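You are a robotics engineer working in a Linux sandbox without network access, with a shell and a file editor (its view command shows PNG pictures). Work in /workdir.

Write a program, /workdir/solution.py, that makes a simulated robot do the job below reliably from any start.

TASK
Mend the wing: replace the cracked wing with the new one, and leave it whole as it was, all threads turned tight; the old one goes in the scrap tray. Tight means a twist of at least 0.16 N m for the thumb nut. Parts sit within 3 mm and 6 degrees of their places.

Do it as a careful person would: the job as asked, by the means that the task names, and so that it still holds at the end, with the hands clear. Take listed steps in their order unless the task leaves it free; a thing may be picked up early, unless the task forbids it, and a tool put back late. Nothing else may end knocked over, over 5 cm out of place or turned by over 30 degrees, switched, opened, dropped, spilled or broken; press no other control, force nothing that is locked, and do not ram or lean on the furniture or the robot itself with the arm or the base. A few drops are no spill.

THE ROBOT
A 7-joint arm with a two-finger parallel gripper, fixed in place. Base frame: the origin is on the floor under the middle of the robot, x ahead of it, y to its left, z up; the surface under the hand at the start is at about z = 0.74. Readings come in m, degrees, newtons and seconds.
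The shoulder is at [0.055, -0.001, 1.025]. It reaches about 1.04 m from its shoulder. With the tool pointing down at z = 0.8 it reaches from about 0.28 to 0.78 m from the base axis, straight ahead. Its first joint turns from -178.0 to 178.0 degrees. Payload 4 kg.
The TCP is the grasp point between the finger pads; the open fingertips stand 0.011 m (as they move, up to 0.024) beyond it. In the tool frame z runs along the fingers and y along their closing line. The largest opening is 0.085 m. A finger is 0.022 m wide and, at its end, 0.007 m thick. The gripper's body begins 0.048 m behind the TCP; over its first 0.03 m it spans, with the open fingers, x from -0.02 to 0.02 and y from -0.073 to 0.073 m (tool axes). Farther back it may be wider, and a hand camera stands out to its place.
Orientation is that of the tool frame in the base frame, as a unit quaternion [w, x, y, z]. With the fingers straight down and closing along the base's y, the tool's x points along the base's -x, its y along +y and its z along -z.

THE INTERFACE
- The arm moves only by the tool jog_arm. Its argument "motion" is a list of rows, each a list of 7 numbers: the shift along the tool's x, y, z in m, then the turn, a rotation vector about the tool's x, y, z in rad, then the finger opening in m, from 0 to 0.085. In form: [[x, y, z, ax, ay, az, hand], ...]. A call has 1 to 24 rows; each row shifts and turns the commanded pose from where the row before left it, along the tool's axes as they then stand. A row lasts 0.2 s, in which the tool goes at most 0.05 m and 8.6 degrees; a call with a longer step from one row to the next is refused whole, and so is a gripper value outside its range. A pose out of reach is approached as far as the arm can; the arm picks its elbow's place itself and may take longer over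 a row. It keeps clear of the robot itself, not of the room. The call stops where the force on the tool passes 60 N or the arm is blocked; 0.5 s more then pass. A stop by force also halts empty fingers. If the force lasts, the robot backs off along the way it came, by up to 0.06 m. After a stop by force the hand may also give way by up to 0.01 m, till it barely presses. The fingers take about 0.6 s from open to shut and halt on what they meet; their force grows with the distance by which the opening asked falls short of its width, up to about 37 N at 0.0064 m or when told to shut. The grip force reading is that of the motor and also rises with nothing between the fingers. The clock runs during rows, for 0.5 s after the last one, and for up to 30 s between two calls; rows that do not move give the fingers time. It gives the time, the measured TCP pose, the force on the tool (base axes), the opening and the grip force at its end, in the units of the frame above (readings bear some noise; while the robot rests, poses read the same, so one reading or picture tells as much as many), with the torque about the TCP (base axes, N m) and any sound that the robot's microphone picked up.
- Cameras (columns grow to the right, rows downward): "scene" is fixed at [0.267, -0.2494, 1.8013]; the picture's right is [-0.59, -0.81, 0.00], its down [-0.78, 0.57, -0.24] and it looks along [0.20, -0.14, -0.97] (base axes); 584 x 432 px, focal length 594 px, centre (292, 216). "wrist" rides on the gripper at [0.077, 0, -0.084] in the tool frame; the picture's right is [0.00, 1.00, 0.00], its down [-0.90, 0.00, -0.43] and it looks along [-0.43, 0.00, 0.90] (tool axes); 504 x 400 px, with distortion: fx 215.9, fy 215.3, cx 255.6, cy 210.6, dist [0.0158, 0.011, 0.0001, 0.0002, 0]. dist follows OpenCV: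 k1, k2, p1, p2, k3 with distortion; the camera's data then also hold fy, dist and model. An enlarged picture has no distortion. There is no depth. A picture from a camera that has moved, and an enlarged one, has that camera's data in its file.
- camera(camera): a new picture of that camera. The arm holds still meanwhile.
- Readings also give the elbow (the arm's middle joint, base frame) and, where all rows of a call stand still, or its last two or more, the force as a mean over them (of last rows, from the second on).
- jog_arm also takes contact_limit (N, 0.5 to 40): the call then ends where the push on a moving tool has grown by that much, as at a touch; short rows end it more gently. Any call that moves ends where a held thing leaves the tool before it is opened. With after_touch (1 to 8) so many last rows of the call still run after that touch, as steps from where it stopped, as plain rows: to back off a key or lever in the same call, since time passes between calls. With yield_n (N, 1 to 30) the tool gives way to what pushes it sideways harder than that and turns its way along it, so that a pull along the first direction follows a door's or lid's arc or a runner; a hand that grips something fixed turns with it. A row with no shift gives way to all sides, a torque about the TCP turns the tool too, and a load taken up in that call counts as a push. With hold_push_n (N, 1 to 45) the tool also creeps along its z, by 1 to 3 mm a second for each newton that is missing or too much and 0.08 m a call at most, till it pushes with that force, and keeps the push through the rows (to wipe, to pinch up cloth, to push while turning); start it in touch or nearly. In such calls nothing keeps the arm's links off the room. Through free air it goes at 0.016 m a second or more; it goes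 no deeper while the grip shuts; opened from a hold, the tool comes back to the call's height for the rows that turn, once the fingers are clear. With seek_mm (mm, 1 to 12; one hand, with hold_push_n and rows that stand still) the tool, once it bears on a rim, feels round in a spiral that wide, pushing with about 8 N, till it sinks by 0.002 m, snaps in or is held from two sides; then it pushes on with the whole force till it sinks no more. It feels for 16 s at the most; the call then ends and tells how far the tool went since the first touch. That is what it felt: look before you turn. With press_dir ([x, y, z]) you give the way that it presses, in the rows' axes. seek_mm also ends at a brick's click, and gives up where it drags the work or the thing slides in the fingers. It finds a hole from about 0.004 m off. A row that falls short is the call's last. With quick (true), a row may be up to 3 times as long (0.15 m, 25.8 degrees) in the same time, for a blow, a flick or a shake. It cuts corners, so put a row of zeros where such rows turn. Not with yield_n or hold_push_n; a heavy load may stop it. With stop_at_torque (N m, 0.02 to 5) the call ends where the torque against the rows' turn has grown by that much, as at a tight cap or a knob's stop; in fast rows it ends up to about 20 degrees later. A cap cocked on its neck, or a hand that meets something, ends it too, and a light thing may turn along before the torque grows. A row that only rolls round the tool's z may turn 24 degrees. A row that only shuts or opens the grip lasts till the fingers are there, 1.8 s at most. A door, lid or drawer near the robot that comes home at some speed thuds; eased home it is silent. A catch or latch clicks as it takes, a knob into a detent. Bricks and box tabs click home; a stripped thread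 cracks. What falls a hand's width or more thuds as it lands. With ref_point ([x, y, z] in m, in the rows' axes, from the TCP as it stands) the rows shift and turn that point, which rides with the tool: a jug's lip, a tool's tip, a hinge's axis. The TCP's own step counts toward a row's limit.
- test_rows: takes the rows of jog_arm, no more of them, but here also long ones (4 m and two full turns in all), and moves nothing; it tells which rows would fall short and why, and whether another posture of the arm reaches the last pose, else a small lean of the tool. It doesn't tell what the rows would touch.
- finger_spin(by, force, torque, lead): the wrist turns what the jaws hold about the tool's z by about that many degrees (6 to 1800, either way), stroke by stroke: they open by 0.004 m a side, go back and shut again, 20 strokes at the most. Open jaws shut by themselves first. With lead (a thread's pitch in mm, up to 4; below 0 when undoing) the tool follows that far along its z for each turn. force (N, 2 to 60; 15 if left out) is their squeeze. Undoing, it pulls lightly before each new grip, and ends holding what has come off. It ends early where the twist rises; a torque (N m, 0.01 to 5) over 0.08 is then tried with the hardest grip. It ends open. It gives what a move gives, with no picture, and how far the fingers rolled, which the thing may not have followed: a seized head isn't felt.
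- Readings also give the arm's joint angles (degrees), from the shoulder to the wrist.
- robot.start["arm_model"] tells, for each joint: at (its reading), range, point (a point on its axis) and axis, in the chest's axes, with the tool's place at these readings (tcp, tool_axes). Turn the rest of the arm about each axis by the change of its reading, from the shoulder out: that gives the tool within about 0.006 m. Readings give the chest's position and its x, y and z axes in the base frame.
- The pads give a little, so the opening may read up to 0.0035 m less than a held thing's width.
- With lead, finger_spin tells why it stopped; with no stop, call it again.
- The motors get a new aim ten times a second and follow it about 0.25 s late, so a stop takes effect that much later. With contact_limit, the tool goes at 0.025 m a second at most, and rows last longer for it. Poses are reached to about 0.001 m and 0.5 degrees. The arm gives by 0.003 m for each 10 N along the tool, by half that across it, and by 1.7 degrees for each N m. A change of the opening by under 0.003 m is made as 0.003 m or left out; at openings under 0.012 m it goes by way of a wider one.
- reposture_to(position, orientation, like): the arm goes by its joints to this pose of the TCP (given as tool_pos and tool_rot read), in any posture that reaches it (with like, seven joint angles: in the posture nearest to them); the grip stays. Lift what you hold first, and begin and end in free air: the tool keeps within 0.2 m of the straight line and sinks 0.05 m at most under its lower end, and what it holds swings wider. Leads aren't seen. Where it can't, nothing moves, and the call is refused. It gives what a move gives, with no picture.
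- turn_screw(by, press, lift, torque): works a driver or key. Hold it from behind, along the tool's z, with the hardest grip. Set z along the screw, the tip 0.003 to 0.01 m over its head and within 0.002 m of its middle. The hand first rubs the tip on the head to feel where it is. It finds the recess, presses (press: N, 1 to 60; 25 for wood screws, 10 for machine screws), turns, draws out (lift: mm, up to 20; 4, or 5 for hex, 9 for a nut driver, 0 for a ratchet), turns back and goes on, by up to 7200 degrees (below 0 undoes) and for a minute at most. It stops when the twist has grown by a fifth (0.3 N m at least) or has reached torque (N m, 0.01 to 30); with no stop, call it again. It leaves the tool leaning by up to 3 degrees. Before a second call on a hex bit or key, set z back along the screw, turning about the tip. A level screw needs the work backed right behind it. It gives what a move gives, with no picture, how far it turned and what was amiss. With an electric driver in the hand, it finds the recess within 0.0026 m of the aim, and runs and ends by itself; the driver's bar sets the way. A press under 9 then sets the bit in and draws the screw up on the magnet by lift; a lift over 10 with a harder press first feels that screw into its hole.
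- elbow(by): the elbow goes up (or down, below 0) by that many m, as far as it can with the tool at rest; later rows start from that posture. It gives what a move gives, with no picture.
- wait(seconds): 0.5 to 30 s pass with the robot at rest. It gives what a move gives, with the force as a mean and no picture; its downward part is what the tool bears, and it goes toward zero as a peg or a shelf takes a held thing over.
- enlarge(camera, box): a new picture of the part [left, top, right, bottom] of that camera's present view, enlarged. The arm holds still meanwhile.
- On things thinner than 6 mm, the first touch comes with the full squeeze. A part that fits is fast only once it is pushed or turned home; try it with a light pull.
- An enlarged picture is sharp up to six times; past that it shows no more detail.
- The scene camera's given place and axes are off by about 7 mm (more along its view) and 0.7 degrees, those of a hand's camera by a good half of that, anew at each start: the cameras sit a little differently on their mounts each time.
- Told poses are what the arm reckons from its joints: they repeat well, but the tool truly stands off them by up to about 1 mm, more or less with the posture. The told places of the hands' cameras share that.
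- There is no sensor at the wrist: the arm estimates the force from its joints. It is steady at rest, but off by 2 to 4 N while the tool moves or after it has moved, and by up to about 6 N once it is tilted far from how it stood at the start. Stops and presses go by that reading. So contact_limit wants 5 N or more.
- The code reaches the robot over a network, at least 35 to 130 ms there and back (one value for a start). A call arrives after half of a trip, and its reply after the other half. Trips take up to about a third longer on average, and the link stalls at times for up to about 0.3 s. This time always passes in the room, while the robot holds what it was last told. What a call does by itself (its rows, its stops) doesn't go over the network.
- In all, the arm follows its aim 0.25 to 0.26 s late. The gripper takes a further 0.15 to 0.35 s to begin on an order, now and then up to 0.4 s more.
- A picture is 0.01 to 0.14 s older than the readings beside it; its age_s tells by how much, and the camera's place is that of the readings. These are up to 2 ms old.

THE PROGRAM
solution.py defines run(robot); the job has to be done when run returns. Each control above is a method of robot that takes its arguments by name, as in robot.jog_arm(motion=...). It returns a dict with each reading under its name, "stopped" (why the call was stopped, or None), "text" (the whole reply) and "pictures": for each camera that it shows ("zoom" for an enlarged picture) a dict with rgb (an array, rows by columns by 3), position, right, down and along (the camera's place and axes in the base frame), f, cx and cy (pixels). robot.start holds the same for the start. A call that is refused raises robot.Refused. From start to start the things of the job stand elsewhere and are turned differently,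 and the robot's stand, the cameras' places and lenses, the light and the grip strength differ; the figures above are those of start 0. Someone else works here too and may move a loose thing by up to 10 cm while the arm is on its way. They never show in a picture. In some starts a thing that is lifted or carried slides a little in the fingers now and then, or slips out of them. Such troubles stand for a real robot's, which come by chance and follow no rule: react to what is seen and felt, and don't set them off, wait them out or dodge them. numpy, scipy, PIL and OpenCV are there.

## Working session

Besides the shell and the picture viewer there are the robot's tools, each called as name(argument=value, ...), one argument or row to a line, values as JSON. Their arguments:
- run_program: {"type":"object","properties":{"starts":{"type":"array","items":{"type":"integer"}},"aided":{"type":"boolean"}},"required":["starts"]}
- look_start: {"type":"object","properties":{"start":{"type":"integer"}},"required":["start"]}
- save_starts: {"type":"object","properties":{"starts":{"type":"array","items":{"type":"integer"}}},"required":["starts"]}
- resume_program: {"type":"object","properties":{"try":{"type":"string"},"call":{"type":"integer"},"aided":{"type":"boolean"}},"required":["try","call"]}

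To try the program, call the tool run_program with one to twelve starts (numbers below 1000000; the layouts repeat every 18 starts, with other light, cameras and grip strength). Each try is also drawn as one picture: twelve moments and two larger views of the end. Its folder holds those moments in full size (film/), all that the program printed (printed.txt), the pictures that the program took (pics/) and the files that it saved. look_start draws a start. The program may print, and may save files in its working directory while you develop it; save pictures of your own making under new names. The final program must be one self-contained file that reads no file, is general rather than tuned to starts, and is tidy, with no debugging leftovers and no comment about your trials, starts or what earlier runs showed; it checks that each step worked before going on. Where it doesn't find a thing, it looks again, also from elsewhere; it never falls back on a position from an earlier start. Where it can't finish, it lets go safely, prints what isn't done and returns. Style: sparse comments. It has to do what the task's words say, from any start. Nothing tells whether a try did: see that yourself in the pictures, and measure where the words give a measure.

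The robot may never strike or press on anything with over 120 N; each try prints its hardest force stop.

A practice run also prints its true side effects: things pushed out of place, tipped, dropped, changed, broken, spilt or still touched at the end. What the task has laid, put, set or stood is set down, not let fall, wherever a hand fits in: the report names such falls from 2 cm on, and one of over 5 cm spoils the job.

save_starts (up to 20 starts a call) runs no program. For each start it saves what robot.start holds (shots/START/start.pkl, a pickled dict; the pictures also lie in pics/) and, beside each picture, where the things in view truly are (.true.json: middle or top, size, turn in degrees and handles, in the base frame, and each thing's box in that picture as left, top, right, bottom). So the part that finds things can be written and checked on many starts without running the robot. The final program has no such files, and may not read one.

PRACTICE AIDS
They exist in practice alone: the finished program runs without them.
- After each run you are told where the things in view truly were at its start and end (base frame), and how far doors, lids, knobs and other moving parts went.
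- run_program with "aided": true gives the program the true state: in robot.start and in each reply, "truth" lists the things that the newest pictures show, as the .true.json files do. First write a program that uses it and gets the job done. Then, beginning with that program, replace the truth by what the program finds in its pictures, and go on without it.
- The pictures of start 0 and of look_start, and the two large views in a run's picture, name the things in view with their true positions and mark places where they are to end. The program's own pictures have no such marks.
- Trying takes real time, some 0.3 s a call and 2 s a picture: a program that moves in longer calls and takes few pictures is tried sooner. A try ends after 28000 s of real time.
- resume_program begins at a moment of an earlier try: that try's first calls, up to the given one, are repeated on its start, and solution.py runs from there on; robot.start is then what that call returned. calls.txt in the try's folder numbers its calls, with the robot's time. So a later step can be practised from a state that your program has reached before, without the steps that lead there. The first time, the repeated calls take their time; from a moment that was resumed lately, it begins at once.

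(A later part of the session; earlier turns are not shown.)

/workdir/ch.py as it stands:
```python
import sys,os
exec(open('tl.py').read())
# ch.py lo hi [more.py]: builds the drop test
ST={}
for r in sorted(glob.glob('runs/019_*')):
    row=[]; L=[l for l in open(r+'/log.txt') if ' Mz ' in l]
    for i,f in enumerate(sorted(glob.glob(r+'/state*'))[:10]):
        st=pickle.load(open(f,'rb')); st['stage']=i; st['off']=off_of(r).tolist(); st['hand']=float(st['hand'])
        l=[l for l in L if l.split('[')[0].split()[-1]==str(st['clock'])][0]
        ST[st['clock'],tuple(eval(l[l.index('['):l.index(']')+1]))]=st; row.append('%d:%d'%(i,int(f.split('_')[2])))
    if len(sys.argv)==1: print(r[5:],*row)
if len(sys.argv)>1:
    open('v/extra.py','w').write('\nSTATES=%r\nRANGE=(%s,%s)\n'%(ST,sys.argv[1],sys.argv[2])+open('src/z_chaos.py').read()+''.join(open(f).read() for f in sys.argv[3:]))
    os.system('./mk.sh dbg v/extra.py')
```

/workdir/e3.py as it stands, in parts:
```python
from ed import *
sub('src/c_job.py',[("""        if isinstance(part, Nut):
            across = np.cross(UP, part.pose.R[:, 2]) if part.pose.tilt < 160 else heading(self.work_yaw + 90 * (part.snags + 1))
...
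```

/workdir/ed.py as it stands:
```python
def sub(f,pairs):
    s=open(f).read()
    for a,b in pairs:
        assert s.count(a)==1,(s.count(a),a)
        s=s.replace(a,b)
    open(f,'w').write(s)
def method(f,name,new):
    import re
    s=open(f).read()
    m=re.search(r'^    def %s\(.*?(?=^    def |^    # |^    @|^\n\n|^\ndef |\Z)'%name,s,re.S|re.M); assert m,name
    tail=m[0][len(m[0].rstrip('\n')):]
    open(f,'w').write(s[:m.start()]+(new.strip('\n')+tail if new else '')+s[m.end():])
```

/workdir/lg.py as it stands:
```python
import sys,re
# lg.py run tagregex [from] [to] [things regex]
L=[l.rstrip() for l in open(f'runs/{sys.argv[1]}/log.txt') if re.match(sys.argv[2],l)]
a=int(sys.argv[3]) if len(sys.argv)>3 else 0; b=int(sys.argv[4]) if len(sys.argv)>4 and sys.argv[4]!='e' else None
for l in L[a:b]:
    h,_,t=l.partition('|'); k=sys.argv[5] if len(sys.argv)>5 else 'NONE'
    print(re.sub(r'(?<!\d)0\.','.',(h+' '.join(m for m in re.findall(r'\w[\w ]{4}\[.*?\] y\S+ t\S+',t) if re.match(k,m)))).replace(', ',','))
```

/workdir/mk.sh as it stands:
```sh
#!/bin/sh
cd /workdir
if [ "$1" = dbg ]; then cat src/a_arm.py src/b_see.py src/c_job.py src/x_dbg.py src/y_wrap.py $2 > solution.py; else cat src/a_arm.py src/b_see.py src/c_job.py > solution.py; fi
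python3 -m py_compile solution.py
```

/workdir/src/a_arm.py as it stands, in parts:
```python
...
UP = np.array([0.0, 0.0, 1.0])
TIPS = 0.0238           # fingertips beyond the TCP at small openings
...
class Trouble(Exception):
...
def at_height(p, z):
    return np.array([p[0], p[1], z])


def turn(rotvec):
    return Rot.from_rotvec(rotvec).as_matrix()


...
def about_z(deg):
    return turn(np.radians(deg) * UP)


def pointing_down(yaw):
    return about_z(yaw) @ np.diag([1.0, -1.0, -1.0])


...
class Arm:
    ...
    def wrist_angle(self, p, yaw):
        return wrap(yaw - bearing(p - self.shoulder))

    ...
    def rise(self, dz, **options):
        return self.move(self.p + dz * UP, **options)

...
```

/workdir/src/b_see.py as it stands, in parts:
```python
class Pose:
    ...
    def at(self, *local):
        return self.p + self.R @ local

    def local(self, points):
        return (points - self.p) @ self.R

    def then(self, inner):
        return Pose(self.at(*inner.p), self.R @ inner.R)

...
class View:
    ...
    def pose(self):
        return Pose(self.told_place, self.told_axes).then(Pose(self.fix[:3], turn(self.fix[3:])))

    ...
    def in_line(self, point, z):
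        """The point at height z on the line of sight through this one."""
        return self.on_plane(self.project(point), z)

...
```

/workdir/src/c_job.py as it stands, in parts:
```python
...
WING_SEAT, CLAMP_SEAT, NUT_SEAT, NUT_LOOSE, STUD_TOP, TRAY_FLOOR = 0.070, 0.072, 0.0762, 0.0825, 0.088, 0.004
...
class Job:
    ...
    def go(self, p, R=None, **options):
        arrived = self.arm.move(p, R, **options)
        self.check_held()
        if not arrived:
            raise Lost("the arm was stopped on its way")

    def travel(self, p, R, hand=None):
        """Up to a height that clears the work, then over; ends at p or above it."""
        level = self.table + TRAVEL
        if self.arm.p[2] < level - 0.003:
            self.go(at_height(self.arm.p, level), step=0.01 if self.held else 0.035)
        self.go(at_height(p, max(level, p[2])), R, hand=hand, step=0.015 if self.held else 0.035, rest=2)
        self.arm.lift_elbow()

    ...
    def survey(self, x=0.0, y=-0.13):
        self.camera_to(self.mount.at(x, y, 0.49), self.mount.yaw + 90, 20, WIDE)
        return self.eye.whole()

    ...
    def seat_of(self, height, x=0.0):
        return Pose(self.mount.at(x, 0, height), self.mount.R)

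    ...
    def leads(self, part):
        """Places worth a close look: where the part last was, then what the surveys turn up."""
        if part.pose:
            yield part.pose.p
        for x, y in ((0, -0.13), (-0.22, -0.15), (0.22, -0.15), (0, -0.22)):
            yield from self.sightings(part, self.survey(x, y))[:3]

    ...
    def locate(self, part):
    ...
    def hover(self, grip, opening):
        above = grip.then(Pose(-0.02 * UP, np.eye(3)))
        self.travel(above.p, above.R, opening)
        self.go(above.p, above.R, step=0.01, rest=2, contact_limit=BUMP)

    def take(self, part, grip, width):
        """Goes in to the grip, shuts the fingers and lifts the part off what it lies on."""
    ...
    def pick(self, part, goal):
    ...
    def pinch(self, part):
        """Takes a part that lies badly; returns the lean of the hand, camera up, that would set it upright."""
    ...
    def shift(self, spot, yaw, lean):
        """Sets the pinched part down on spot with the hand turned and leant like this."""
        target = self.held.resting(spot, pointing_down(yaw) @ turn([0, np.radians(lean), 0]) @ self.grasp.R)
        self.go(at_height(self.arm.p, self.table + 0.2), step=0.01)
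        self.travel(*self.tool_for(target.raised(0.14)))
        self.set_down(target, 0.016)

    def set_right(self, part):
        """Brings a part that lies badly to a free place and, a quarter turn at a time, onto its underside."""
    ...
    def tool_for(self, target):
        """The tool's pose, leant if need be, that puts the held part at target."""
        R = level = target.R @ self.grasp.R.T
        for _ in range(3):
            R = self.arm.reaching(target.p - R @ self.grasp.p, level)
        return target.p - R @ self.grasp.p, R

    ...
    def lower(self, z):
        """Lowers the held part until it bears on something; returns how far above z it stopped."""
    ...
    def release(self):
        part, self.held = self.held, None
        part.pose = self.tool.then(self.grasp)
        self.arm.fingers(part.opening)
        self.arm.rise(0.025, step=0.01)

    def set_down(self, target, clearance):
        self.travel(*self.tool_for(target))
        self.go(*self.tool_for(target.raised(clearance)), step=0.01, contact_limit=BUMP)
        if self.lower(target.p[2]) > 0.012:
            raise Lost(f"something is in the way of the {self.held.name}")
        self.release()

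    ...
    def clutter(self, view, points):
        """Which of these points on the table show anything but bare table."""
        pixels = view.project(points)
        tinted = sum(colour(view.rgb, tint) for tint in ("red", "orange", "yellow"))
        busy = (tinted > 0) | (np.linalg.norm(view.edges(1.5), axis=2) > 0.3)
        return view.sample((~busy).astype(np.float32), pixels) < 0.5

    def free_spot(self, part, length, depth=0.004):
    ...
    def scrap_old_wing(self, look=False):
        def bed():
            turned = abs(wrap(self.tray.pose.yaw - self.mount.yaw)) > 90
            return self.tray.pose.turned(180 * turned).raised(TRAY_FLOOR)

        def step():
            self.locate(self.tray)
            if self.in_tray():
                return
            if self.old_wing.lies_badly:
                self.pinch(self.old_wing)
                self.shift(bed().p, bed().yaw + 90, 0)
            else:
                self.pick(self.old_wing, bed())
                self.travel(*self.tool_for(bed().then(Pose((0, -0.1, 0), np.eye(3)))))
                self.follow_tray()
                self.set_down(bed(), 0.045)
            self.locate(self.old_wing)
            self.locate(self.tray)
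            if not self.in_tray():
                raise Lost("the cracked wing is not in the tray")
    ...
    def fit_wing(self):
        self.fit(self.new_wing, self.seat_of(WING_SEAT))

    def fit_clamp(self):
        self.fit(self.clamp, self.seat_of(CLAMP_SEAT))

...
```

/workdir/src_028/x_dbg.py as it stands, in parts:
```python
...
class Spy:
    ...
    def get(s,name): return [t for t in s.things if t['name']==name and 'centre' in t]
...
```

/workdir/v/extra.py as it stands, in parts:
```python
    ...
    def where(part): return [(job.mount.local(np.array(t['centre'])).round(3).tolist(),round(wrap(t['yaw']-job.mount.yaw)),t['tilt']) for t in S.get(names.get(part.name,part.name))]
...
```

```bash
cd /workdir && python3 lg.py 035_start18 '(take|lower|set_down|shift|pinch|let_go|   fit|!|<  (locate|free|pinch))' 0 e thumb | sed 's/thumb\[.456[^t]*t0//; s/ Mz [^ ]*//; s/ J[-0-9,]*//' | cut -c1-170 | head -90
```

```text
   fit P([.391,-.2503,.7401] y.9 t.0) r0 merit .203 True
<  locate None P([.391,-.2503,.7401] y.9 t.0)  thumb[.391,-.25,.747] y154.0 t0
<  free_spot P([.5667,-.137,.7401] y-135.2 t.0)   thumb[.391,-.25,.747] y154.0 t0
pinch 660.4 [.3779,-.2639,.89] y-134.3 l24.8 F [-.5,-1.1,-.9] w .0317 .0    thumb[.391,-.25,.747] y154.0 t0
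pinch 665.6 [.3781,-.2639,.786] y-134.3 l24.8 F [.1,-.8,-.9] w .0317 .0    thumb[.391,-.25,.747] y154.0 t0
take 667.6 [.3845,-.2581,.7679] y-134.3 l24.8 F [-.3,-2.0,1.4] w .0317 .0    thumb[.391,-.25,.747] y154.0 t0
take 668.9 [.3843,-.2581,.7676] y-134.8 l25.4 F [-1.3,.0,.1] w .0317 .0    thumb[.391,-.25,.747] y154.0 t0
take 670.1 [.3842,-.2579,.7677] y-134.8 l24.9 F [-.7,-.1,.8] w .0317 .1    thumb[.391,-.25,.747] y154.0 t0
take 671.5 [.3842,-.2578,.7676] y-134.8 l24.9 F [-.9,-.3,.7] w .0232 36.5    thumb[.391,-.251,.747] y153.0 t1
take 672.8 [.3841,-.2576,.7738] y-134.8 l24.9 F [-1.1,-1.2,-.1] w .0232 36.5    thumb[.391,-.251,.753] y153.0 t1
<  pinch 155.0000   thumb[.391,-.251,.753] y153.0 t1
shift 676.8 [.3828,-.2582,.9406] y-134.9 l24.8 F [-1.0,-1.2,.0] w .0232 36.9    thumb[.39,-.251,.92] y153.0 t1
shift 682.3 [.5398,-.1584,.9091] y31.4 l52.9 F [-2.1,-1.4,.8] w .0232 36.9    thumb[.552,-.146,.895] y-49.0 t77
shift 683.7 [.5525,-.1499,.907] y45.3 l54.8 F [-1.9,-1.4,1.1] w .0232 36.6    thumb[.566,-.137,.894] y-41.0 t79
shift 686.1 [.5525,-.1497,.9072] y45.3 l54.8 F [-2.3,-1.2,.2] w .0232 36.8  {'out of reach,approached as far as the arm can': 'row 1'}  thumb[.566,-.137,.894] y-41.0 t80
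set_down 687.6 [.5527,-.15,.8902] y45.2 l54.8 F [-2.6,-.4,.3] w .0232 37.4    thumb[.566,-.137,.877] y-41.0 t79
set_down 692.5 [.553,-.1503,.7831] y45.2 l54.9 F [-2.4,-3.0,1.1] w .0232 36.7    thumb[.566,-.137,.77] y-41.0 t80
lower 695.4 [.5529,-.1504,.7653] y45.3 l54.9 F [-1.9,-1.7,1.8] w .0232 36.7    thumb[.566,-.137,.752] y-41.0 t80
set_down 696.7 [.5534,-.15,.7644] y45.3 l54.9 F [-1.9,-1.7,1.0] w .0311 .2    thumb[.566,-.14,.752] y-44.0 t90
set_down 697.9 [.5532,-.1499,.7894] y45.2 l54.9 F [-2.8,-1.3,-.1] w .0311 .1    thumb[.566,-.14,.752] y-44.0 t90
   fit P([.5617,-.1402,.7383] y-32.7 t163.2) r-167 merit -.052 True
   fit P([.5642,-.1432,.7401] y-.0 t.0) r0 merit -.126 True
   fit P([.571,-.135,.7518] y-43.6 t89.6) r90 merit .082 True
   fit P([.5641,-.1437,.7401] y-3.5 t.0) r0 merit -.130 True
   fit P([.5641,-.1438,.7401] y2.5 t.0) r0 merit -.130 True
   fit P([.5708,-.1345,.7505] y-44.1 t92.0) r92 merit .116 True
<  locate None P([.5708,-.1345,.7505] y-44.1 t92.0)  thumb[.566,-.14,.752] y-44.0 t90
<  free_spot P([.3513,-.2664,.7401] y-135.2 t.0)   thumb[.566,-.14,.752] y-44.0 t90
pinch 752.4 [.5673,-.1375,.8892] y45.4 l.3 F [.6,-1.0,-.3] w .032 .0    thumb[.566,-.14,.752] y-44.0 t90
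pinch 757.5 [.5676,-.138,.7899] y45.4 l.1 F [-.4,-.8,.9] w .032 .1    thumb[.566,-.14,.752] y-44.0 t90
take 759.3 [.5674,-.1382,.7699] y45.4 l.1 F [1.8,-.9,-.4] w .032 .1    thumb[.566,-.14,.752] y-44.0 t90
take 760.8 [.5674,-.1382,.77] y45.4 l.3 F [1.9,-1.1,-.5] w .0232 36.9    thumb[.566,-.14,.752] y-44.0 t90
take 762.0 [.5679,-.1376,.776] y45.4 l.3 F [.2,-1.2,-.1] w .0232 36.7    thumb[.566,-.139,.758] y-44.0 t90
<  pinch 87.9618   thumb[.566,-.139,.758] y-44.0 t90
shift 766.0 [.5669,-.1375,.9391] y45.4 l.3 F [1.0,.8,.4] w .0232 37.1    thumb[.565,-.139,.921] y-44.0 t90
shift 770.7 [.3411,-.2766,.904] y45.1 l55.1 F [-2.6,-.4,-.9] w .0232 37.2    thumb[.35,-.267,.892] y-55.0 t145
set_down 772.1 [.341,-.2766,.8886] y45.1 l55.1 F [-1.9,-2.0,.5] w .0232 37.0    thumb[.35,-.267,.876] y-55.0 t145
set_down 777.3 [.3412,-.2764,.7792] y45.1 l55.1 F [-2.9,-1.3,.0] w .0232 37.1    thumb[.351,-.267,.767] y-55.0 t145
lower 779.8 [.3416,-.2764,.7649] y45.3 l55.1 F [-2.3,-.5,2.9] w .0232 37.0    thumb[.351,-.267,.752] y-55.0 t145
set_down 781.0 [.3415,-.2765,.7635] y45.3 l55.1 F [-2.4,-1.4,.7] w .0311 .0    thumb[.347,-.271,.747] y-57.0 t180
set_down 782.2 [.3415,-.2763,.789] y45.2 l55.1 F [-2.7,-.4,.0] w .0311 .0    thumb[.347,-.271,.747] y-57.0 t180
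   fit P([.3475,-.2711,.7539] y1.3 t177.1) r178 merit .160 True
<  locate None P([.3475,-.2711,.7539] y1.3 t177.1)  thumb[.347,-.271,.747] y-57.0 t180
<  free_spot P([.5667,-.137,.7401] y-135.2 t.0)   thumb[.347,-.271,.747] y-57.0 t180
pinch 796.7 [.36,-.2562,.8873] y44.4 l24.9 F [2.5,1.3,-.7] w .0317 .1    thumb[.347,-.271,.747] y-57.0 t180
pinch 802.1 [.3601,-.2559,.7818] y44.4 l24.9 F [2.0,-.3,-.7] w .0317 .0    thumb[.347,-.271,.747] y-57.0 t180
take 804.2 [.3555,-.2623,.7668] y44.3 l24.8 F [2.7,1.7,.7] w .0317 .2 stopped in row 7: the force on the tool changed by as much as was asked; the commanded pose now lies
take 805.3 [.3545,-.2632,.7668] y44.7 l25.0 F [2.9,.8,2.4] w .0317 .4    thumb[.347,-.271,.747] y-57.0 t180
take 807.1 [.3548,-.2632,.7671] y44.8 l25.0 F [3.2,.6,3.4] w .0232 36.4    thumb[.348,-.272,.747] y-59.0 t180
take 808.4 [.3543,-.2634,.7721] y44.7 l25.0 F [2.2,.7,-.7] w .0232 37.0    thumb[.348,-.272,.752] y-59.0 t180
<  pinch 154.3889   thumb[.348,-.272,.752] y-59.0 t180
shift 812.4 [.3553,-.2623,.9396] y44.7 l25.0 F [2.0,.0,-.9] w .0232 36.4    thumb[.348,-.271,.92] y-59.0 t180
shift 816.6 [.555,-.1494,.9059] y45.2 l54.9 F [-2.7,-1.6,.9] w .0232 37.2    thumb[.568,-.136,.892] y-46.0 t98
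set_down 818.1 [.5549,-.1492,.8879] y45.2 l54.9 F [-2.3,-2.1,.1] w .0232 36.8    thumb[.568,-.136,.874] y-46.0 t98
set_down 823.0 [.5548,-.1493,.7807] y45.1 l55.0 F [-2.2,-2.0,.5] w .0232 36.9    thumb[.568,-.136,.766] y-46.0 t98
lower 825.4 [.5548,-.1491,.7669] y45.3 l55.2 F [-2.9,-1.4,3.7] w .0232 36.8    thumb[.568,-.136,.752] y-46.0 t98
set_down 826.7 [.5549,-.1496,.7652] y45.1 l55.0 F [-2.5,-1.2,.5] w .0311 .1    thumb[.567,-.138,.752] y-44.0 t90
set_down 827.9 [.5548,-.15,.7905] y45.2 l54.8 F [-3.3,-1.0,.5] w .0311 .2    thumb[.567,-.138,.752] y-44.0 t90
   fit P([.5685,-.1382,.7541] y-2.3 t177.2) r-177 merit -.075 True
   fit P([.5683,-.1335,.7373] y-4.2 t137.4) r171 merit -.071 True
   fit P([.5628,-.143,.7518] y136.0 t90.2) r90 merit .126 True
   fit P([.5646,-.1345,.7481] y10.3 t178.7) r179 merit -.079 True
   fit P([.5692,-.1373,.7296] y18.7 t11.3) r-11 merit -.082 False
   fit P([.5628,-.1429,.7522] y136.2 t90.8) r91 merit .119 True
<  locate None P([.5628,-.143,.7518] y136.0 t90.2)  thumb[.567,-.138,.752] y-44.0 t90
<  free_spot P([.3626,-.2834,.7401] y-135.2 t.0)   thumb[.567,-.138,.752] y-44.0 t90
pinch 876.7 [.5694,-.1352,.887] y45.6 l.1 F [.4,-1.1,-.4] w .0317 .1    thumb[.567,-.138,.752] y-44.0 t90
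pinch 881.7 [.5697,-.1359,.7887] y45.5 l.1 F [.1,.6,.5] w .0317 .1    thumb[.567,-.138,.752] y-44.0 t90
take 883.8 [.5695,-.1363,.7691] y45.5 l.1 F [1.2,.3,-.7] w .0317 .0    thumb[.567,-.138,.752] y-44.0 t90
take 885.0 [.5697,-.1362,.7721] y46.2 l.1 F [1.4,-.2,-.4] w .0317 .1    thumb[.567,-.138,.752] y-44.0 t90
take 886.2 [.5693,-.1361,.7721] y46.2 l.1 F [1.5,-.5,-.2] w .0317 .0    thumb[.567,-.138,.752] y-44.0 t90
take 887.7 [.5693,-.1362,.7721] y46.2 l.1 F [1.8,-.5,-.3] w .0232 36.9    thumb[.568,-.138,.752] y-44.0 t90
take 888.9 [.5692,-.1361,.7779] y46.2 l.1 F [1.1,-1.2,-.1] w .0232 36.9    thumb[.567,-.138,.757] y-44.0 t90
<  pinch 90.1980   thumb[.567,-.138,.757] y-44.0 t90
shift 893.0 [.5692,-.1357,.9394] y46.2 l.1 F [1.5,-1.7,-1.0] w .0115 .0 stopped in row 17: the held thing left the tool; the commanded pose is now the measured one {'hear
!  shift Lost('the first nut slipped out of the fingers')  thumb[.567,-.139,.752] y-43.0 t90
!  set_right Lost('the first nut slipped out of the fingers')  thumb[.567,-.139,.752] y-43.0 t90
let_go 893.8 [.5692,-.1357,.9393] y46.2 l.1 F [1.4,-1.7,-1.0] w .0115 .1    thumb[.567,-.139,.752] y-43.0 t90
   fit P([.6137,-.2253,.7401] y-10.1 t.0) r0 merit -.288 True
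   fit P([.6032,-.2038,.8024] y5.3 t.0) r0 merit -.284 True
   fit P([.6077,-.1855,.7511] y22.7 t92.2) r92 merit -.213 True
   fit P([.5683,-.1348,.7411] y-12.7 t177.9) r-179 merit -.055 True
   fit P([.5647,-.1355,.7472] y-10.2 t175.4) r-177 merit -.070 True
   fit P([.5625,-.1443,.7519] y136.8 t91.3) r91 merit .122 True
<  locate None P([.5625,-.1443,.7519] y136.8 t91.3)  thumb[.567,-.139,.752] y-43.0 t90
<  free_spot P([.3513,-.2721,.7401] y-135.2 t.0)   thumb[.567,-.139,.752] y-43.0 t90
pinch 941.5 [.5692,-.1374,.8894] y46.7 l.3 F [-.8,-1.0,-1.3] w .0311 .0    thumb[.567,-.139,.752] y-43.0 t90
pinch 946.6 [.5693,-.138,.7905] y46.7 l.3 F [1.5,-.4,.1] w .0311 .0    thumb[.567,-.139,.752] y-43.0 t90
take 948.6 [.5695,-.1372,.7703] y46.7 l.3 F [1.5,.3,-.9] w .0311 .0    thumb[.567,-.139,.752] y-43.0 t90
take 949.9 [.5687,-.138,.7719] y46.7 l.3 F [.7,-.3,-.7] w .0311 .1    thumb[.567,-.139,.752] y-43.0 t90
```

View /workdir/runs/035_start18/film.png

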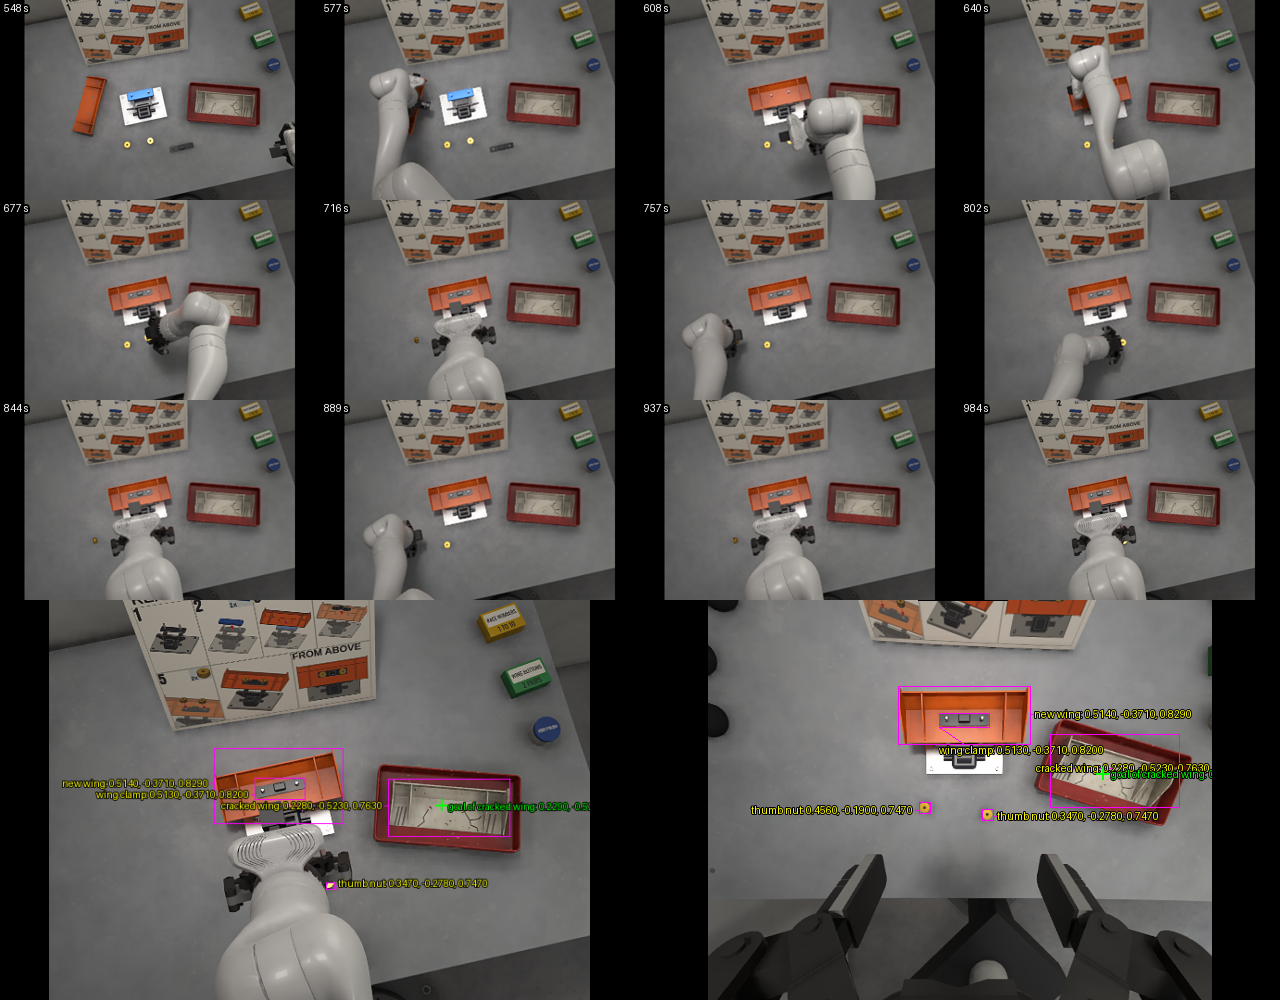

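```bash
cd /workdir && cat v/m.py; cat > e4.py <<'E'
from ed import *
sub('src/c_job.py',[("            yield part.pose.p\n","            yield at_height(part.pose.p, self.table)\n")])
E
python3 e4.py; cat > v/flip.py <<'E'

def STAGE(job,stage):
    S=job.robot
    def tr(n,name): print('  ->',n.pose.at(0,0,n.size[2]/2).round(3),round(n.pose.tilt),[(t['centre'],t['tilt']) for t in S.get(name)])
    if stage==7:
        n=job.clamp; job.locate(n); n.snags=2; job.set_right(n); tr(n,'wing clamp')
        spot=job.free_spot(n,0.1,0.07); n.open_side=(20,20); job.pinch(n); del n.open_side
        l=np.degrees(np.arcsin(job.arm.R[2,0])); print('lean',l)
        job.shift(spot.p,job.work_yaw,58); job.locate(n); tr(n,'wing clamp')
        job.fit_clamp(); tr(n,'wing clamp')
    if stage==6:
        n=job.new_wing; n.snags=2; job.fit_wing(); tr(n,'new wing')
    if stage==5:
        n=job.old_wing; job.pick(n,job.mount); job.arm.rise(0.01); job.go(job.arm.p+job.mount.R@[0,0.035,0]); job.lower(job.table+WING_SEAT); job.release()
        job.scrap_old_wing(True); tr(n,'cracked wing')
E
python3 ch.py 900 1000 v/flip.py
```

```text
def STAGE(job,stage):
    S=job.robot; part={5:job.old_wing,6:job.new_wing,4:job.clamp,7:job.clamp,1:job.nuts[0],3:job.nuts[1],8:job.nuts[0]}[stage]
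    if stage in(1,3): job.arm.rise(0.025,step=0.01)
    home=part.pose
    for i in range(14):
        if i or stage>5: job.locate(part)
        if stage<6 and np.linalg.norm(part.pose.p-home.p)>0.003:
            S.left[0]=0; job.pick(part,home); job.over_studs(home,job.work_yaw); job.release()
        S.left[0]=S.d0=random.Random(os.urandom(8)).uniform(*RANGE)*(2 if stage>5 else 1)
        try:
            job.pick(part,job.mount); job.travel(job.arm.p+job.mount.R@((0.2,-0.06,0) if stage==5 else (0,-0.2,0)),job.arm.R)
        except Lost as e: job.let_go()
```

resume_program(
  try="019_start18",
  call=304,
  aided=true,
)

```text
start 18: the program ran to its end; ended at 756 s after 81 calls; force stops 0; side effects: none; picture: runs/036_start18/film.png
truly, at the start (base frame, m): new wing middle [0.668, -0.238, 0.759], turned 111.0 degrees; wing clamp middle [0.513, -0.371, 0.82], turned -135.0 degrees; thumb nut middle [0.535, -0.349, 0.823], turned -135.0 degrees; thumb nut middle [0.49, -0.394, 0.823], turned -135.0 degrees; cracked wing middle [0.513, -0.372, 0.829], turned -135.0 degrees; scrap top [0.229, -0.52, 0.744], turned -152.0 degrees; scrap tray middle [0.229, -0.52, 0.758], turned -152.0 degrees
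truly, at the end (base frame, m): wing riser middle [0.513, -0.371, 0.806], turned -135.0 degrees; new wing middle [0.639, -0.249, 0.759], turned 116.0 degrees; wing clamp middle [0.512, -0.372, 0.818], turned -135.0 degrees; thumb nut middle [0.456, -0.19, 0.747], turned -90.0 degrees; thumb nut middle [0.391, -0.25, 0.747], turned 154.0 degrees; cracked wing middle [0.228, -0.523, 0.763], turned -152.0 degrees; scrap top [0.229, -0.52, 0.744], turned -152.0 degrees
  -> [ 0.595 -0.005  0.748] 0 [([0.594, -0.005, 0.748], 0)]
lean 19.88268369688238
  -> [ 0.512 -0.09   0.748] 0 [([0.511, -0.089, 0.748], 0)]
  -> [ 0.512 -0.371  0.818] 1 [([0.512, -0.372, 0.818], 0)]
OK stage 7
[[([0.0, 0.0, 0.078], 0, 0)]]
```

resume_program(
  try="019_start18",
  call=268,
  aided=true,
)

```text
start 18: the program ran to its end; ended at 574 s after 17 calls; force stops 0; side effects: none; picture: runs/037_start18/film.png
truly, at the start (base frame, m): new wing middle [0.668, -0.238, 0.759], turned 111.0 degrees; wing clamp middle [0.513, -0.371, 0.82], turned -135.0 degrees; thumb nut middle [0.535, -0.349, 0.823], turned -135.0 degrees; thumb nut middle [0.49, -0.394, 0.823], turned -135.0 degrees; cracked wing middle [0.513, -0.372, 0.829], turned -135.0 degrees; scrap top [0.229, -0.52, 0.744], turned -152.0 degrees; scrap tray middle [0.229, -0.52, 0.758], turned -152.0 degrees
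truly, at the end (base frame, m): wing riser middle [0.513, -0.371, 0.806], turned -135.0 degrees; new wing middle [0.668, -0.238, 0.759], turned 111.0 degrees; wing clamp middle [0.277, -0.294, 0.748], turned -135.0 degrees; thumb nut middle [0.456, -0.19, 0.747], turned -90.0 degrees; thumb nut middle [0.391, -0.25, 0.747], turned 154.0 degrees; cracked wing middle [0.228, -0.523, 0.763], turned -152.0 degrees; scrap top [0.229, -0.52, 0.744], turned -152.0 degrees
FAILED stage 6 there is no room to put the new wing down
[[([0.308, -0.093, 0.023], -17, 0)], [([-0.205, 0.015, 0.019], -114, 0)]]
```

resume_program(
  try="019_start18",
  call=226,
  aided=true,
)

```text
start 18: the program ran to its end; ended at 612 s after 59 calls; force stops 0; side effects: none; picture: runs/038_start18/film.png
truly, at the start (base frame, m): new wing middle [0.668, -0.238, 0.759], turned 111.0 degrees; wing clamp middle [0.513, -0.371, 0.82], turned -135.0 degrees; thumb nut middle [0.535, -0.349, 0.823], turned -135.0 degrees; thumb nut middle [0.49, -0.394, 0.823], turned -135.0 degrees; cracked wing middle [0.513, -0.372, 0.829], turned -135.0 degrees; scrap top [0.229, -0.52, 0.744], turned -152.0 degrees; scrap tray middle [0.229, -0.52, 0.758], turned -152.0 degrees
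truly, at the end (base frame, m): wing riser middle [0.512, -0.371, 0.806], turned -135.0 degrees; new wing middle [0.668, -0.238, 0.759], turned 111.0 degrees; wing clamp middle [0.277, -0.294, 0.748], turned -135.0 degrees; thumb nut middle [0.456, -0.19, 0.747], turned -90.0 degrees; thumb nut middle [0.391, -0.25, 0.747], turned 154.0 degrees; cracked wing middle [0.221, -0.501, 0.763], turned -155.0 degrees; scrap top [0.229, -0.52, 0.744], turned -152.0 degrees
  -> [ 0.219 -0.501  0.763] 0 [([0.221, -0.501, 0.763], 0)]
OK stage 5
[[([0.298, -0.113, 0.023], -20, 0)], [([-0.205, 0.015, 0.019], -114, 0)]]
```

```bash
cd /workdir && python3 lg.py 038_start18 '(take|lower|shift|pinch|let_go|   fit|!|<  (locate|free|pinch|pick))' 0 e crack | sed 's/ Mz [^ ]*//; s/ J[-0-9,]*//' | cut -c1-170 | head -40; grep -n "def free_spot" -A16 src/c_job.py
```

```text
take 490.7 [.5397,-.3998,.851] y-135.2 l.1 F [-1.0,-1.2,.0] w .016 .2   crack[.513,-.372,.829] y-135.0 t0
take 492.1 [.5397,-.3999,.8511] y-135.2 l.1 F [-.9,-1.3,.4] w .0023 31.6   crack[.513,-.372,.829] y-135.0 t0
take 494.5 [.5393,-.3993,.8724] y-135.2 l.1 F [1.1,-.4,-1.4] w .0023 31.3   crack[.513,-.372,.85] y-135.0 t0
<  pick None P([-.0003,.0398,.0411] y-.0 t179.9) world P([.5114,-.3707,.8314] y-135.2 t.0) crack[.513,-.372,.85] y-135.0 t0
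lower 499.4 [.5643,-.4246,.867] y-135.2 l.4 F [1.1,-.9,2.2] w .0029 31.7 stopped in row 12: the force on the tool changed by as much as was asked; the commanded pose now 
lower 502.4 [.5654,-.4254,.8516] y-135.2 l.3 F [1.4,-2.4,5.7] w .0052 34.1   crack[.539,-.398,.839] y-135.0 t15
   fit P([.5631,-.4353,.7401] y45.4 t.0) r0 merit -.072 True
   fit P([.5457,-.4131,.7869] y45.2 t.0) r0 merit .017 True
   fit P([.5313,-.3987,.7738] y44.0 t115.1) r-115 merit .040 True
   fit P([.5217,-.4077,.7802] y45.6 t115.8) r-116 merit .013 True
   fit P([.514,-.3813,.7745] y-134.9 t96.8) r-97 merit .038 True
   fit P([.5225,-.392,.775] y-135.8 t76.6) r-77 merit -.001 True
   fit P([.5309,-.3961,.7794] y-135.1 t63.6) r-64 merit .221 True
<  locate None P([.5309,-.3961,.7794] y-135.1 t63.6) crack[.542,-.408,.787] y-135.0 t64
   fit P([.2288,-.5209,.7401] y27.7 t.0) r0 merit .473 True
<  locate None P([.2288,-.5209,.7401] y27.7 t.0) crack[.542,-.408,.787] y-135.0 t64
pinch 561.5 [.4658,-.484,.8895] y-45.0 l.5 F [.8,-.2,-.4] w .0157 .2   crack[.542,-.408,.787] y-135.0 t64
pinch 565.0 [.4658,-.4842,.8271] y-44.9 l.5 F [-.3,-.1,.8] w .0157 .0   crack[.542,-.408,.787] y-135.0 t64
take 566.8 [.4658,-.4845,.8075] y-44.9 l.5 F [-.7,-1.0,.3] w .0157 .1   crack[.542,-.408,.787] y-135.0 t64
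take 568.3 [.4658,-.4845,.8076] y-44.9 l.5 F [-.9,-1.1,.4] w .0023 31.5   crack[.543,-.407,.787] y-135.0 t64
take 570.7 [.4663,-.4839,.8292] y-44.9 l.5 F [.4,-.9,-.3] w .0023 31.3   crack[.544,-.407,.808] y-135.0 t64
<  pinch 63.6023  crack[.544,-.407,.808] y-135.0 t64
shift 573.9 [.4656,-.4833,.9396] y-45.0 l.6 F [.8,-.1,-1.7] w .0023 31.1   crack[.543,-.406,.918] y-135.0 t64
shift 579.3 [.1328,-.569,.9506] y-62.3 l.4 F [.1,-.7,-.2] w .0023 31.3   crack[.23,-.519,.929] y-152.0 t64
shift 580.1 [.1328,-.5691,.9503] y-62.3 l.4 F [.1,-.7,-.1] w .0023 31.6   crack[.23,-.519,.929] y-152.0 t64
lower 588.0 [.1331,-.5699,.8113] y-62.3 l.4 F [1.1,-.4,3.3] w .0023 31.3   crack[.23,-.52,.791] y-152.0 t64
   fit P([.2193,-.5007,.7444] y-154.8 t.0) r0 merit .421 True
<  locate None P([.2193,-.5007,.7444] y-154.8 t.0) crack[.221,-.501,.763] y-155.0 t0
   fit P([.2287,-.5205,.7401] y27.6 t.0) r0 merit .502 True
<  locate None P([.2287,-.5205,.7401] y27.6 t.0) crack[.221,-.501,.763] y-155.0 t0
445:    def free_spot(self, part, length, depth=0.004):
446-        view = self.survey()
447-        x, y = np.mgrid[-0.36:0.36:0.004, -0.42:0.0:0.004]
448-        points = self.mount.p + np.dstack([x, y, 0 * x]) @ self.mount.R.T
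449-        taken = self.clutter(view, points) | ((abs(x) < 0.12) & (y > -0.09))
450-        taken = ndi.maximum_filter(taken | (y < -0.36), (round(length / 0.004), round(depth / 0.004)))
451-        room = np.minimum(ndi.distance_transform_edt(~taken) * 0.004, 0.055)
452-        reach = np.linalg.norm((points - self.arm.shoulder)[..., :2], axis=2)
453-        merit = np.where((reach > 0.27) & (reach < 0.66), room - 0.08 * np.hypot(x, y + 0.16), -1)
454-        best = np.unravel_index(merit.argmax(), merit.shape)
455-        if room[best] < 0.03:
456-            raise Trouble(f"there is no room to put the {part.name} down")
457-        return Pose(points[best], self.mount.R)
458-
459-    def park(self, spot):
460-        part = self.held
461-        for _ in range(3):
```

```bash
cd /workdir && cat > e5.py <<'E'
from ed import *
C='src/c_job.py'
method(C,'free_spot','''
    def free_spot(self, part, length, depth=0.004):
        """A bare place on the table, with room for the fingers round a patch of this size."""
        view = self.survey()
        x, y = np.mgrid[-0.4:0.4:0.004, -0.38:0.14:0.004]
        points = self.mount.p + np.dstack([x, y, 0 * x]) @ self.mount.R.T
        itself = np.zeros(x.shape, bool)
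        for z in part.pose.at(0, 0, part.size[2] / 2)[2] + np.linspace(-0.5, 0.5, 5) * part.size[1]:
            inside = part.pose.local(view.in_line(points, z)) - part.size[2] / 2 * UP
            itself |= (abs(inside) < np.array(part.size) / 2 + 0.01).all(2)
        taken = (self.clutter(view, points) & ~itself) | ((abs(x) < 0.12) & (y > -0.09)) | (y < -0.36) | (abs(x) > 0.39)
        taken = ndi.maximum_filter(taken, (round(length / 0.004), round(depth / 0.004)))
        room = np.minimum(ndi.distance_transform_edt(~taken) * 0.004, 0.055)
        reach = np.linalg.norm((points - self.arm.shoulder)[..., :2], axis=2)
        merit = np.where((reach > 0.27) & (reach < 0.68) & (y < 0) & (room > 0.025), room - 0.08 * np.hypot(x, y + 0.16), -1)
        if merit.max() == -1:
            raise Trouble(f"there is no room to put the {part.name} down")
        return Pose(points.reshape(-1, 3)[merit.argmax()], self.mount.R)
''')
sub(C,[("""                self.pinch(self.old_wing)
                self.shift(bed().p, bed().yaw + 90, 0)
""","""                lean = self.pinch(self.old_wing)
                self.shift(bed().p, bed().yaw + 90, min(lean, 45))
""")])
E
python3 e5.py; cat > v/flip.py <<'E'

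def STAGE(job,stage):
    S=job.robot
    def tr(n,name): print('  ->',n.pose.at(0,0,n.size[2]/2).round(3),round(n.pose.tilt),[(t['centre'],t['tilt']) for t in S.get(name)])
    if stage==7:
        n=job.clamp; job.locate(n)
        spot=job.free_spot(n,0.1,0.07); R=pointing_down(n.pose.yaw+90)
        if abs(job.arm.wrist_angle(n.pose.p,n.pose.yaw+90))>90: R=R@about_z(180)
        g=Pose(n.pose.at(0,0,0.007+TIPS),R); job.hover(g,0.03); job.take(n,g,0.022)
        job.shift(spot.p+0.004*UP,job.work_yaw,75); job.locate(n); tr(n,'wing clamp')
        job.fit_clamp(); tr(n,'wing clamp')
    if stage==6:
        n=job.new_wing; job.locate(n); job.pick(n,job.mount); job.set_down(job.seat_of(WING_SEAT+0.006).then(Pose((0,0.035,0),np.eye(3))),0.02) if 0 else None
        t=job.seat_of(0.092).then(Pose((0,0.035,0),np.eye(3))); job.travel(*job.tool_for(t)); job.go(*job.tool_for(t)); job.lower(job.table+WING_SEAT); job.release()
        job.locate(n); tr(n,'new wing'); job.fit_wing(); tr(n,'new wing')
    if stage==5:
        n=job.old_wing; job.pick(n,job.mount); job.arm.rise(0.01); job.go(job.arm.p+job.mount.R@[0,0.035,0]); job.lower(job.table+WING_SEAT); job.release()
        job.scrap_old_wing(True); tr(n,'cracked wing')
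E
python3 ch.py 900 1000 v/flip.py
```

```text
(no output)
```

resume_program(
  try="019_start22",
  call=290,
  aided=true,
)

```text
start 22: the program ran to its end; ended at 623 s after 30 calls; force stops 0; side effects: none; picture: runs/039_start22/film.png
truly, at the start (base frame, m): new wing middle [0.512, -0.494, 0.759], turned 96.0 degrees; wing clamp middle [0.3, -0.575, 0.82], turned -180.0 degrees; thumb nut middle [0.332, -0.575, 0.823], turned -180.0 degrees; thumb nut middle [0.268, -0.575, 0.823], turned -180.0 degrees; cracked wing middle [0.3, -0.576, 0.829], turned -180.0 degrees; scrap top [0.003, -0.487, 0.744], turned 179.0 degrees; scrap tray middle [0.003, -0.487, 0.758], turned 179.0 degrees; wing leaflet middle [0.265, -0.78, 0.873], turned 168.0 degrees
truly, at the end (base frame, m): new wing middle [0.3, -0.576, 0.829], turned 180.0 degrees; wing clamp middle [0.458, -0.384, 0.748], turned -90.0 degrees; thumb nut middle [0.3, -0.327, 0.747], turned -1.0 degrees; thumb nut middle [0.295, -0.412, 0.747], turned 90.0 degrees; cracked wing middle [0.001, -0.489, 0.763], turned 179.0 degrees; scrap top [0.003, -0.487, 0.744], turned 179.0 degrees
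FAILED stage 7 something is in the way of the clamp
[[([-0.158, -0.191, 0.008], 90, 0)]]
```

resume_program(
  try="019_start22",
  call=257,
  aided=true,
)

```text
start 22: the program ran to its end; ended at 761 s after 105 calls; force stops 0; side effects: none; picture: runs/040_start22/film.png
truly, at the start (base frame, m): new wing middle [0.512, -0.494, 0.759], turned 96.0 degrees; wing clamp middle [0.3, -0.575, 0.82], turned -180.0 degrees; thumb nut middle [0.332, -0.575, 0.823], turned -180.0 degrees; thumb nut middle [0.268, -0.575, 0.823], turned -180.0 degrees; cracked wing middle [0.3, -0.576, 0.829], turned -180.0 degrees; scrap top [0.003, -0.487, 0.744], turned 179.0 degrees; scrap tray middle [0.003, -0.487, 0.758], turned 179.0 degrees; wing leaflet middle [0.265, -0.78, 0.873], turned 168.0 degrees
truly, at the end (base frame, m): new wing middle [0.3, -0.576, 0.829], turned -179.0 degrees; wing clamp middle [0.18, -0.332, 0.748], turned -180.0 degrees; thumb nut middle [0.3, -0.327, 0.747], turned -1.0 degrees; thumb nut middle [0.301, -0.407, 0.747], turned 105.0 degrees; cracked wing middle [0.001, -0.489, 0.763], turned 179.0 degrees; scrap top [0.003, -0.487, 0.744], turned 179.0 degrees
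  -> [ 0.299 -0.624  0.789] 61 [([0.298, -0.624, 0.787], 61)]
Trying again: the new wing is not where it was.
  -> [ 0.299 -0.575  0.829] 1 [([0.3, -0.576, 0.829], 0)]
OK stage 6
[[([0.299, -0.086, 0.023], -1, 0)], [([-0.0, 0.001, 0.089], 1, 0)]]
```

resume_program(
  try="019_start21",
  call=229,
  aided=true,
)

```text
start 21: the program ran to its end; ended at 596 s after 65 calls; force stops 0; side effects: none; picture: runs/041_start21/film.png
truly, at the start (base frame, m): new wing middle [0.512, 0.32, 0.759], turned 116.0 degrees; wing clamp middle [0.575, 0.05, 0.82], turned -90.0 degrees; thumb nut middle [0.575, 0.082, 0.823], turned -90.0 degrees; thumb nut middle [0.575, 0.018, 0.823], turned -90.0 degrees; cracked wing middle [0.576, 0.05, 0.829], turned -90.0 degrees; scrap top [0.436, -0.182, 0.744], turned -109.0 degrees; wing leaflet middle [0.775, -0.004, 0.873], turned -93.0 degrees
truly, at the end (base frame, m): wing riser middle [0.575, 0.05, 0.806], turned -90.0 degrees; new wing middle [0.512, 0.32, 0.759], turned 116.0 degrees; wing clamp middle [0.366, 0.186, 0.748], turned -90.0 degrees; thumb nut middle [0.331, 0.018, 0.747], turned -104.0 degrees; thumb nut middle [0.403, 0.066, 0.747], turned -165.0 degrees; cracked wing middle [0.436, -0.184, 0.763], turned -109.0 degrees; scrap top [0.436, -0.182, 0.744], turned -109.0 degrees; scrap tray middle [0.436, -0.182, 0.758], turned -109.0 degrees
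  -> [ 0.435 -0.182  0.763] 0 [([0.436, -0.184, 0.763], 0)]
OK stage 5
[[([0.235, -0.139, 0.023], -19, 0)], [([-0.269, -0.063, 0.019], -154, 0)]]
```

```bash
cd /workdir && python3 lg.py 040_start22 '(lower|shift|let_go|!|<  (locate|free|pinch|pick|at_hand))' 0 e 'new' | sed 's/ Mz [^ ]*//; s/ J[-0-9,]*//' | cut -c1-150 | sed -n 7,24p; python3 - <<'E'
from ed import *
sub('v/flip.py',[("        job.shift(spot.p+0.004*UP,job.work_yaw,75); job.locate(n)","        job.shift(spot.p+0.012*UP,job.work_yaw,70); job.locate(n)"),("        g=Pose(n.pose.at(0,0,0.007+TIPS),R);","        R=R@turn([0,-0.42,0]); g=Pose(n.pose.at(0,0,0.0098)-TIPS*R[:,2],R);")])
E
python3 ch.py 900 1000 v/flip.py
```

```text
<  locate None P([.299,-.6069,.7796] y179.1 t61.0) new w[.298,-.624,.787] y179.0 t61
<  locate None P([.2979,-.6081,.7771] y179.5 t60.8) new w[.298,-.624,.787] y179.0 t61
<  free_spot P([.5199,-.4393,.7403] y180.0 t.0)  new w[.298,-.624,.787] y179.0 t61
<  pinch 60.7527  new w[.297,-.623,.807] y180.0 t61
shift 653.3 [.1885,-.6248,.9398] y-90.2 l.4 F [.0,-.1,-.9] w .0026 25.9   new w[.298,-.624,.919] y180.0 t61
shift 658.7 [.504,-.5497,.9145] y-.3 l55.2 F [-1.1,1.1,3.8] w .0026 26.5   new w[.52,-.44,.903] y-90.0 t6
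shift 661.5 [.5039,-.5498,.9149] y-.3 l55.2 F [-1.2,-.1,4.0] w .0026 26.7  {'out of reach,approached as far as the arm can': 'row 1'} new w[.52,-.44,.
lower 670.4 [.504,-.5498,.775] y-.0 l55.5 F [.4,1.4,7.7] w .0026 26.0   new w[.52,-.44,.763] y-90.0 t6
<  locate None P([.518,-.4397,.7403] y-89.9 t.0) new w[.519,-.44,.759] y-90.0 t0
<  at_hand (P([.5119,-.4366,.7403] y-89.6 t.0),.1245)  new w[.497,-.486,.759] y-90.0 t0
!  pick Lost('the new wing is not where it was') new w[.497,-.486,.759] y-90.0 t0
let_go 693.6 [.5578,-.4407,.8903] y-89.9 l.3 F [-.3,-.6,.2] w .016 .2   new w[.497,-.486,.759] y-90.0 t0
<  locate None P([.4962,-.4855,.7403] y-90.1 t.0) new w[.497,-.486,.759] y-90.0 t0
<  at_hand (P([.4959,-.4864,.7403] y-90.0 t.0),.6368)  new w[.497,-.486,.759] y-90.0 t0
<  pick None P([-.0004,.0393,.0407] y.3 t179.6) world P([.4957,-.4866,.7461] y-90.0 t.0) new w[.497,-.486,.765] y-90.0 t0
<  at_hand (P([.2994,-.5766,.8423] y-179.5 t.1),.6164)  new w[.3,-.578,.861] y-179.0 t0
<  at_hand (P([.2996,-.5769,.8324] y179.9 t.5),.6252)  new w[.301,-.578,.851] y-180.0 t1
lower 743.6 [.3002,-.6147,.8502] y-179.4 l.4 F [-.3,.5,3.8] w .0026 26.2   new w[.3,-.576,.829] y-179.0 t1
```

resume_program(
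  try="019_start22",
  call=290,
  aided=true,
)

```text
start 22: the program ran to its end; ended at 1153 s after 153 calls; force stops 0; side effects: none; picture: runs/042_start22/film.png
truly, at the start (base frame, m): new wing middle [0.512, -0.494, 0.759], turned 96.0 degrees; wing clamp middle [0.3, -0.575, 0.82], turned -180.0 degrees; thumb nut middle [0.332, -0.575, 0.823], turned -180.0 degrees; thumb nut middle [0.268, -0.575, 0.823], turned -180.0 degrees; cracked wing middle [0.3, -0.576, 0.829], turned -180.0 degrees; scrap top [0.003, -0.487, 0.744], turned 179.0 degrees; scrap tray middle [0.003, -0.487, 0.758], turned 179.0 degrees; wing leaflet middle [0.265, -0.78, 0.873], turned 168.0 degrees
truly, at the end (base frame, m): wing riser middle [0.299, -0.575, 0.806], turned -179.0 degrees; new wing middle [0.314, -0.607, 0.821], turned -133.0 degrees; wing clamp middle [0.403, -0.427, 0.749], turned -92.0 degrees; thumb nut middle [0.3, -0.327, 0.747], turned -1.0 degrees; thumb nut middle [0.301, -0.408, 0.747], turned 105.0 degrees; cracked wing middle [0.001, -0.489, 0.763], turned 179.0 degrees; scrap top [0.003, -0.487, 0.744], turned 179.0 degrees
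  -> [ 0.419 -0.377  0.739] 87 [([0.424, -0.38, 0.749], 108)]
Trying again: the arm was stopped on its way.
Trying again: the arm was stopped on its way.
Trying again: the fingers met something at the clamp.
Trying again: the fingers met something at the clamp.
Trying again: the arm was stopped on its way.
Trying again: the fingers met something at the clamp.
Trying again: the arm was stopped on its way.
Trying again: the fingers met something at the clamp.
Trying again: the fingers met something at the clamp.
FAILED stage 7 the clamp keeps going astray
[[([-0.103, -0.148, 0.009], 88, 108)]]
```

```bash
cd /workdir && python3 lg.py 042_start22 '(   fit|   PIC.*_z|!  [pt]|<  (locate|pinch))' 0 e 'wing' | cut -c1-130 | head -48
```

```text
   PIC p002_locate_z
   PIC p003_locate_z
   fit P([.1802,-.3325,.7403] y-179.7 t.0) r0 merit .328 True
<  locate None P([.1802,-.3325,.7403] y-179.7 t.0) wing [.18,-.332,.748] y-180.0 t0
   PIC p006_locate_z
   PIC p007_locate_z
   fit P([.426,-.3795,.7394] y89.9 t18.2) r-18 merit .021 True
   fit P([.4263,-.38,.741] y90.2 t18.4) r-18 merit .018 True
   fit P([.4272,-.3768,.738] y-89.8 t86.5) r87 merit .289 True
<  locate None P([.4272,-.3768,.738] y-89.8 t86.5) wing [.424,-.38,.749] y-90.0 t108
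   PIC p009_locate_z
   PIC p010_locate_z
   fit P([.446,-.3785,.7403] y90.4 t.0) r0 merit -.096 True
   fit P([.4246,-.3763,.7293] y90.3 t.0) r0 merit -.095 False
   fit P([.4283,-.3767,.7388] y-89.8 t89.6) r90 merit .263 True
<  locate None P([.4283,-.3767,.7388] y-89.8 t89.6) wing [.424,-.38,.749] y-90.0 t108
!  pinch Lost('the arm was stopped on its way') wing [.403,-.426,.749] y-92.0 t108
   PIC p013_locate_z
   PIC p014_locate_z
   fit P([.4023,-.3974,.7305] y88.7 t34.2) r26 merit -.058 False
   fit P([.4023,-.3973,.7313] y88.6 t34.9) r27 merit -.057 False
   fit P([.4185,-.3976,.7457] y-90.9 t86.4) r86 merit .025 True
   fit P([.4151,-.4023,.7481] y88.3 t92.4) r92 merit -.003 True
   PIC p017_locate_z
   PIC p018_locate_z
   fit P([.3159,-.7183,.7505] y147.1 t18.6) r3 merit .006 True
   fit P([.327,-.7237,.7498] y154.8 t.0) r0 merit -.012 True
   fit P([.3055,-.7555,.753] y-30.6 t59.0) r59 merit .179 True
<  locate None P([.3055,-.7555,.753] y-30.6 t59.0) wing [.403,-.427,.749] y-92.0 t108
!  pinch Lost('the arm was stopped on its way') wing [.403,-.427,.749] y-92.0 t108
   PIC p021_locate_z
   PIC p022_locate_z
   fit P([.3265,-.7686,.7403] y160.6 t.0) r0 merit .004 True
   fit P([.3269,-.7616,.7507] y160.7 t.0) r0 merit -.001 True
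   fit P([.3194,-.7462,.7522] y-22.6 t62.1) r62 merit .186 True
<  locate None P([.3194,-.7462,.7522] y-22.6 t62.1) wing [.403,-.427,.749] y-92.0 t108
!  take Lost('the fingers met something at the clamp') wing [.403,-.427,.749] y-92.0 t108
!  pinch Lost('the fingers met something at the clamp') wing [.403,-.427,.749] y-92.0 t108
   PIC p025_locate_z
   PIC p026_locate_z
   fit P([.313,-.7745,.7391] y161.4 t16.6) r17 merit .017 True
   fit P([.2986,-.7592,.7507] y160.8 t.0) r0 merit -.045 True
   fit P([.3097,-.7509,.7366] y-19.8 t100.4) r100 merit .023 True
   fit P([.3348,-.7679,.7434] y156.5 t121.1) r121 merit .208 True
<  locate None P([.3348,-.7679,.7434] y156.5 t121.1) wing [.403,-.427,.749] y-92.0 t108
!  take Lost('the fingers met something at the clamp') wing [.403,-.427,.749] y-92.0 t108
!  pinch Lost('the fingers met something at the clamp') wing [.403,-.427,.749] y-92.0 t108
   PIC p029_locate_z
```

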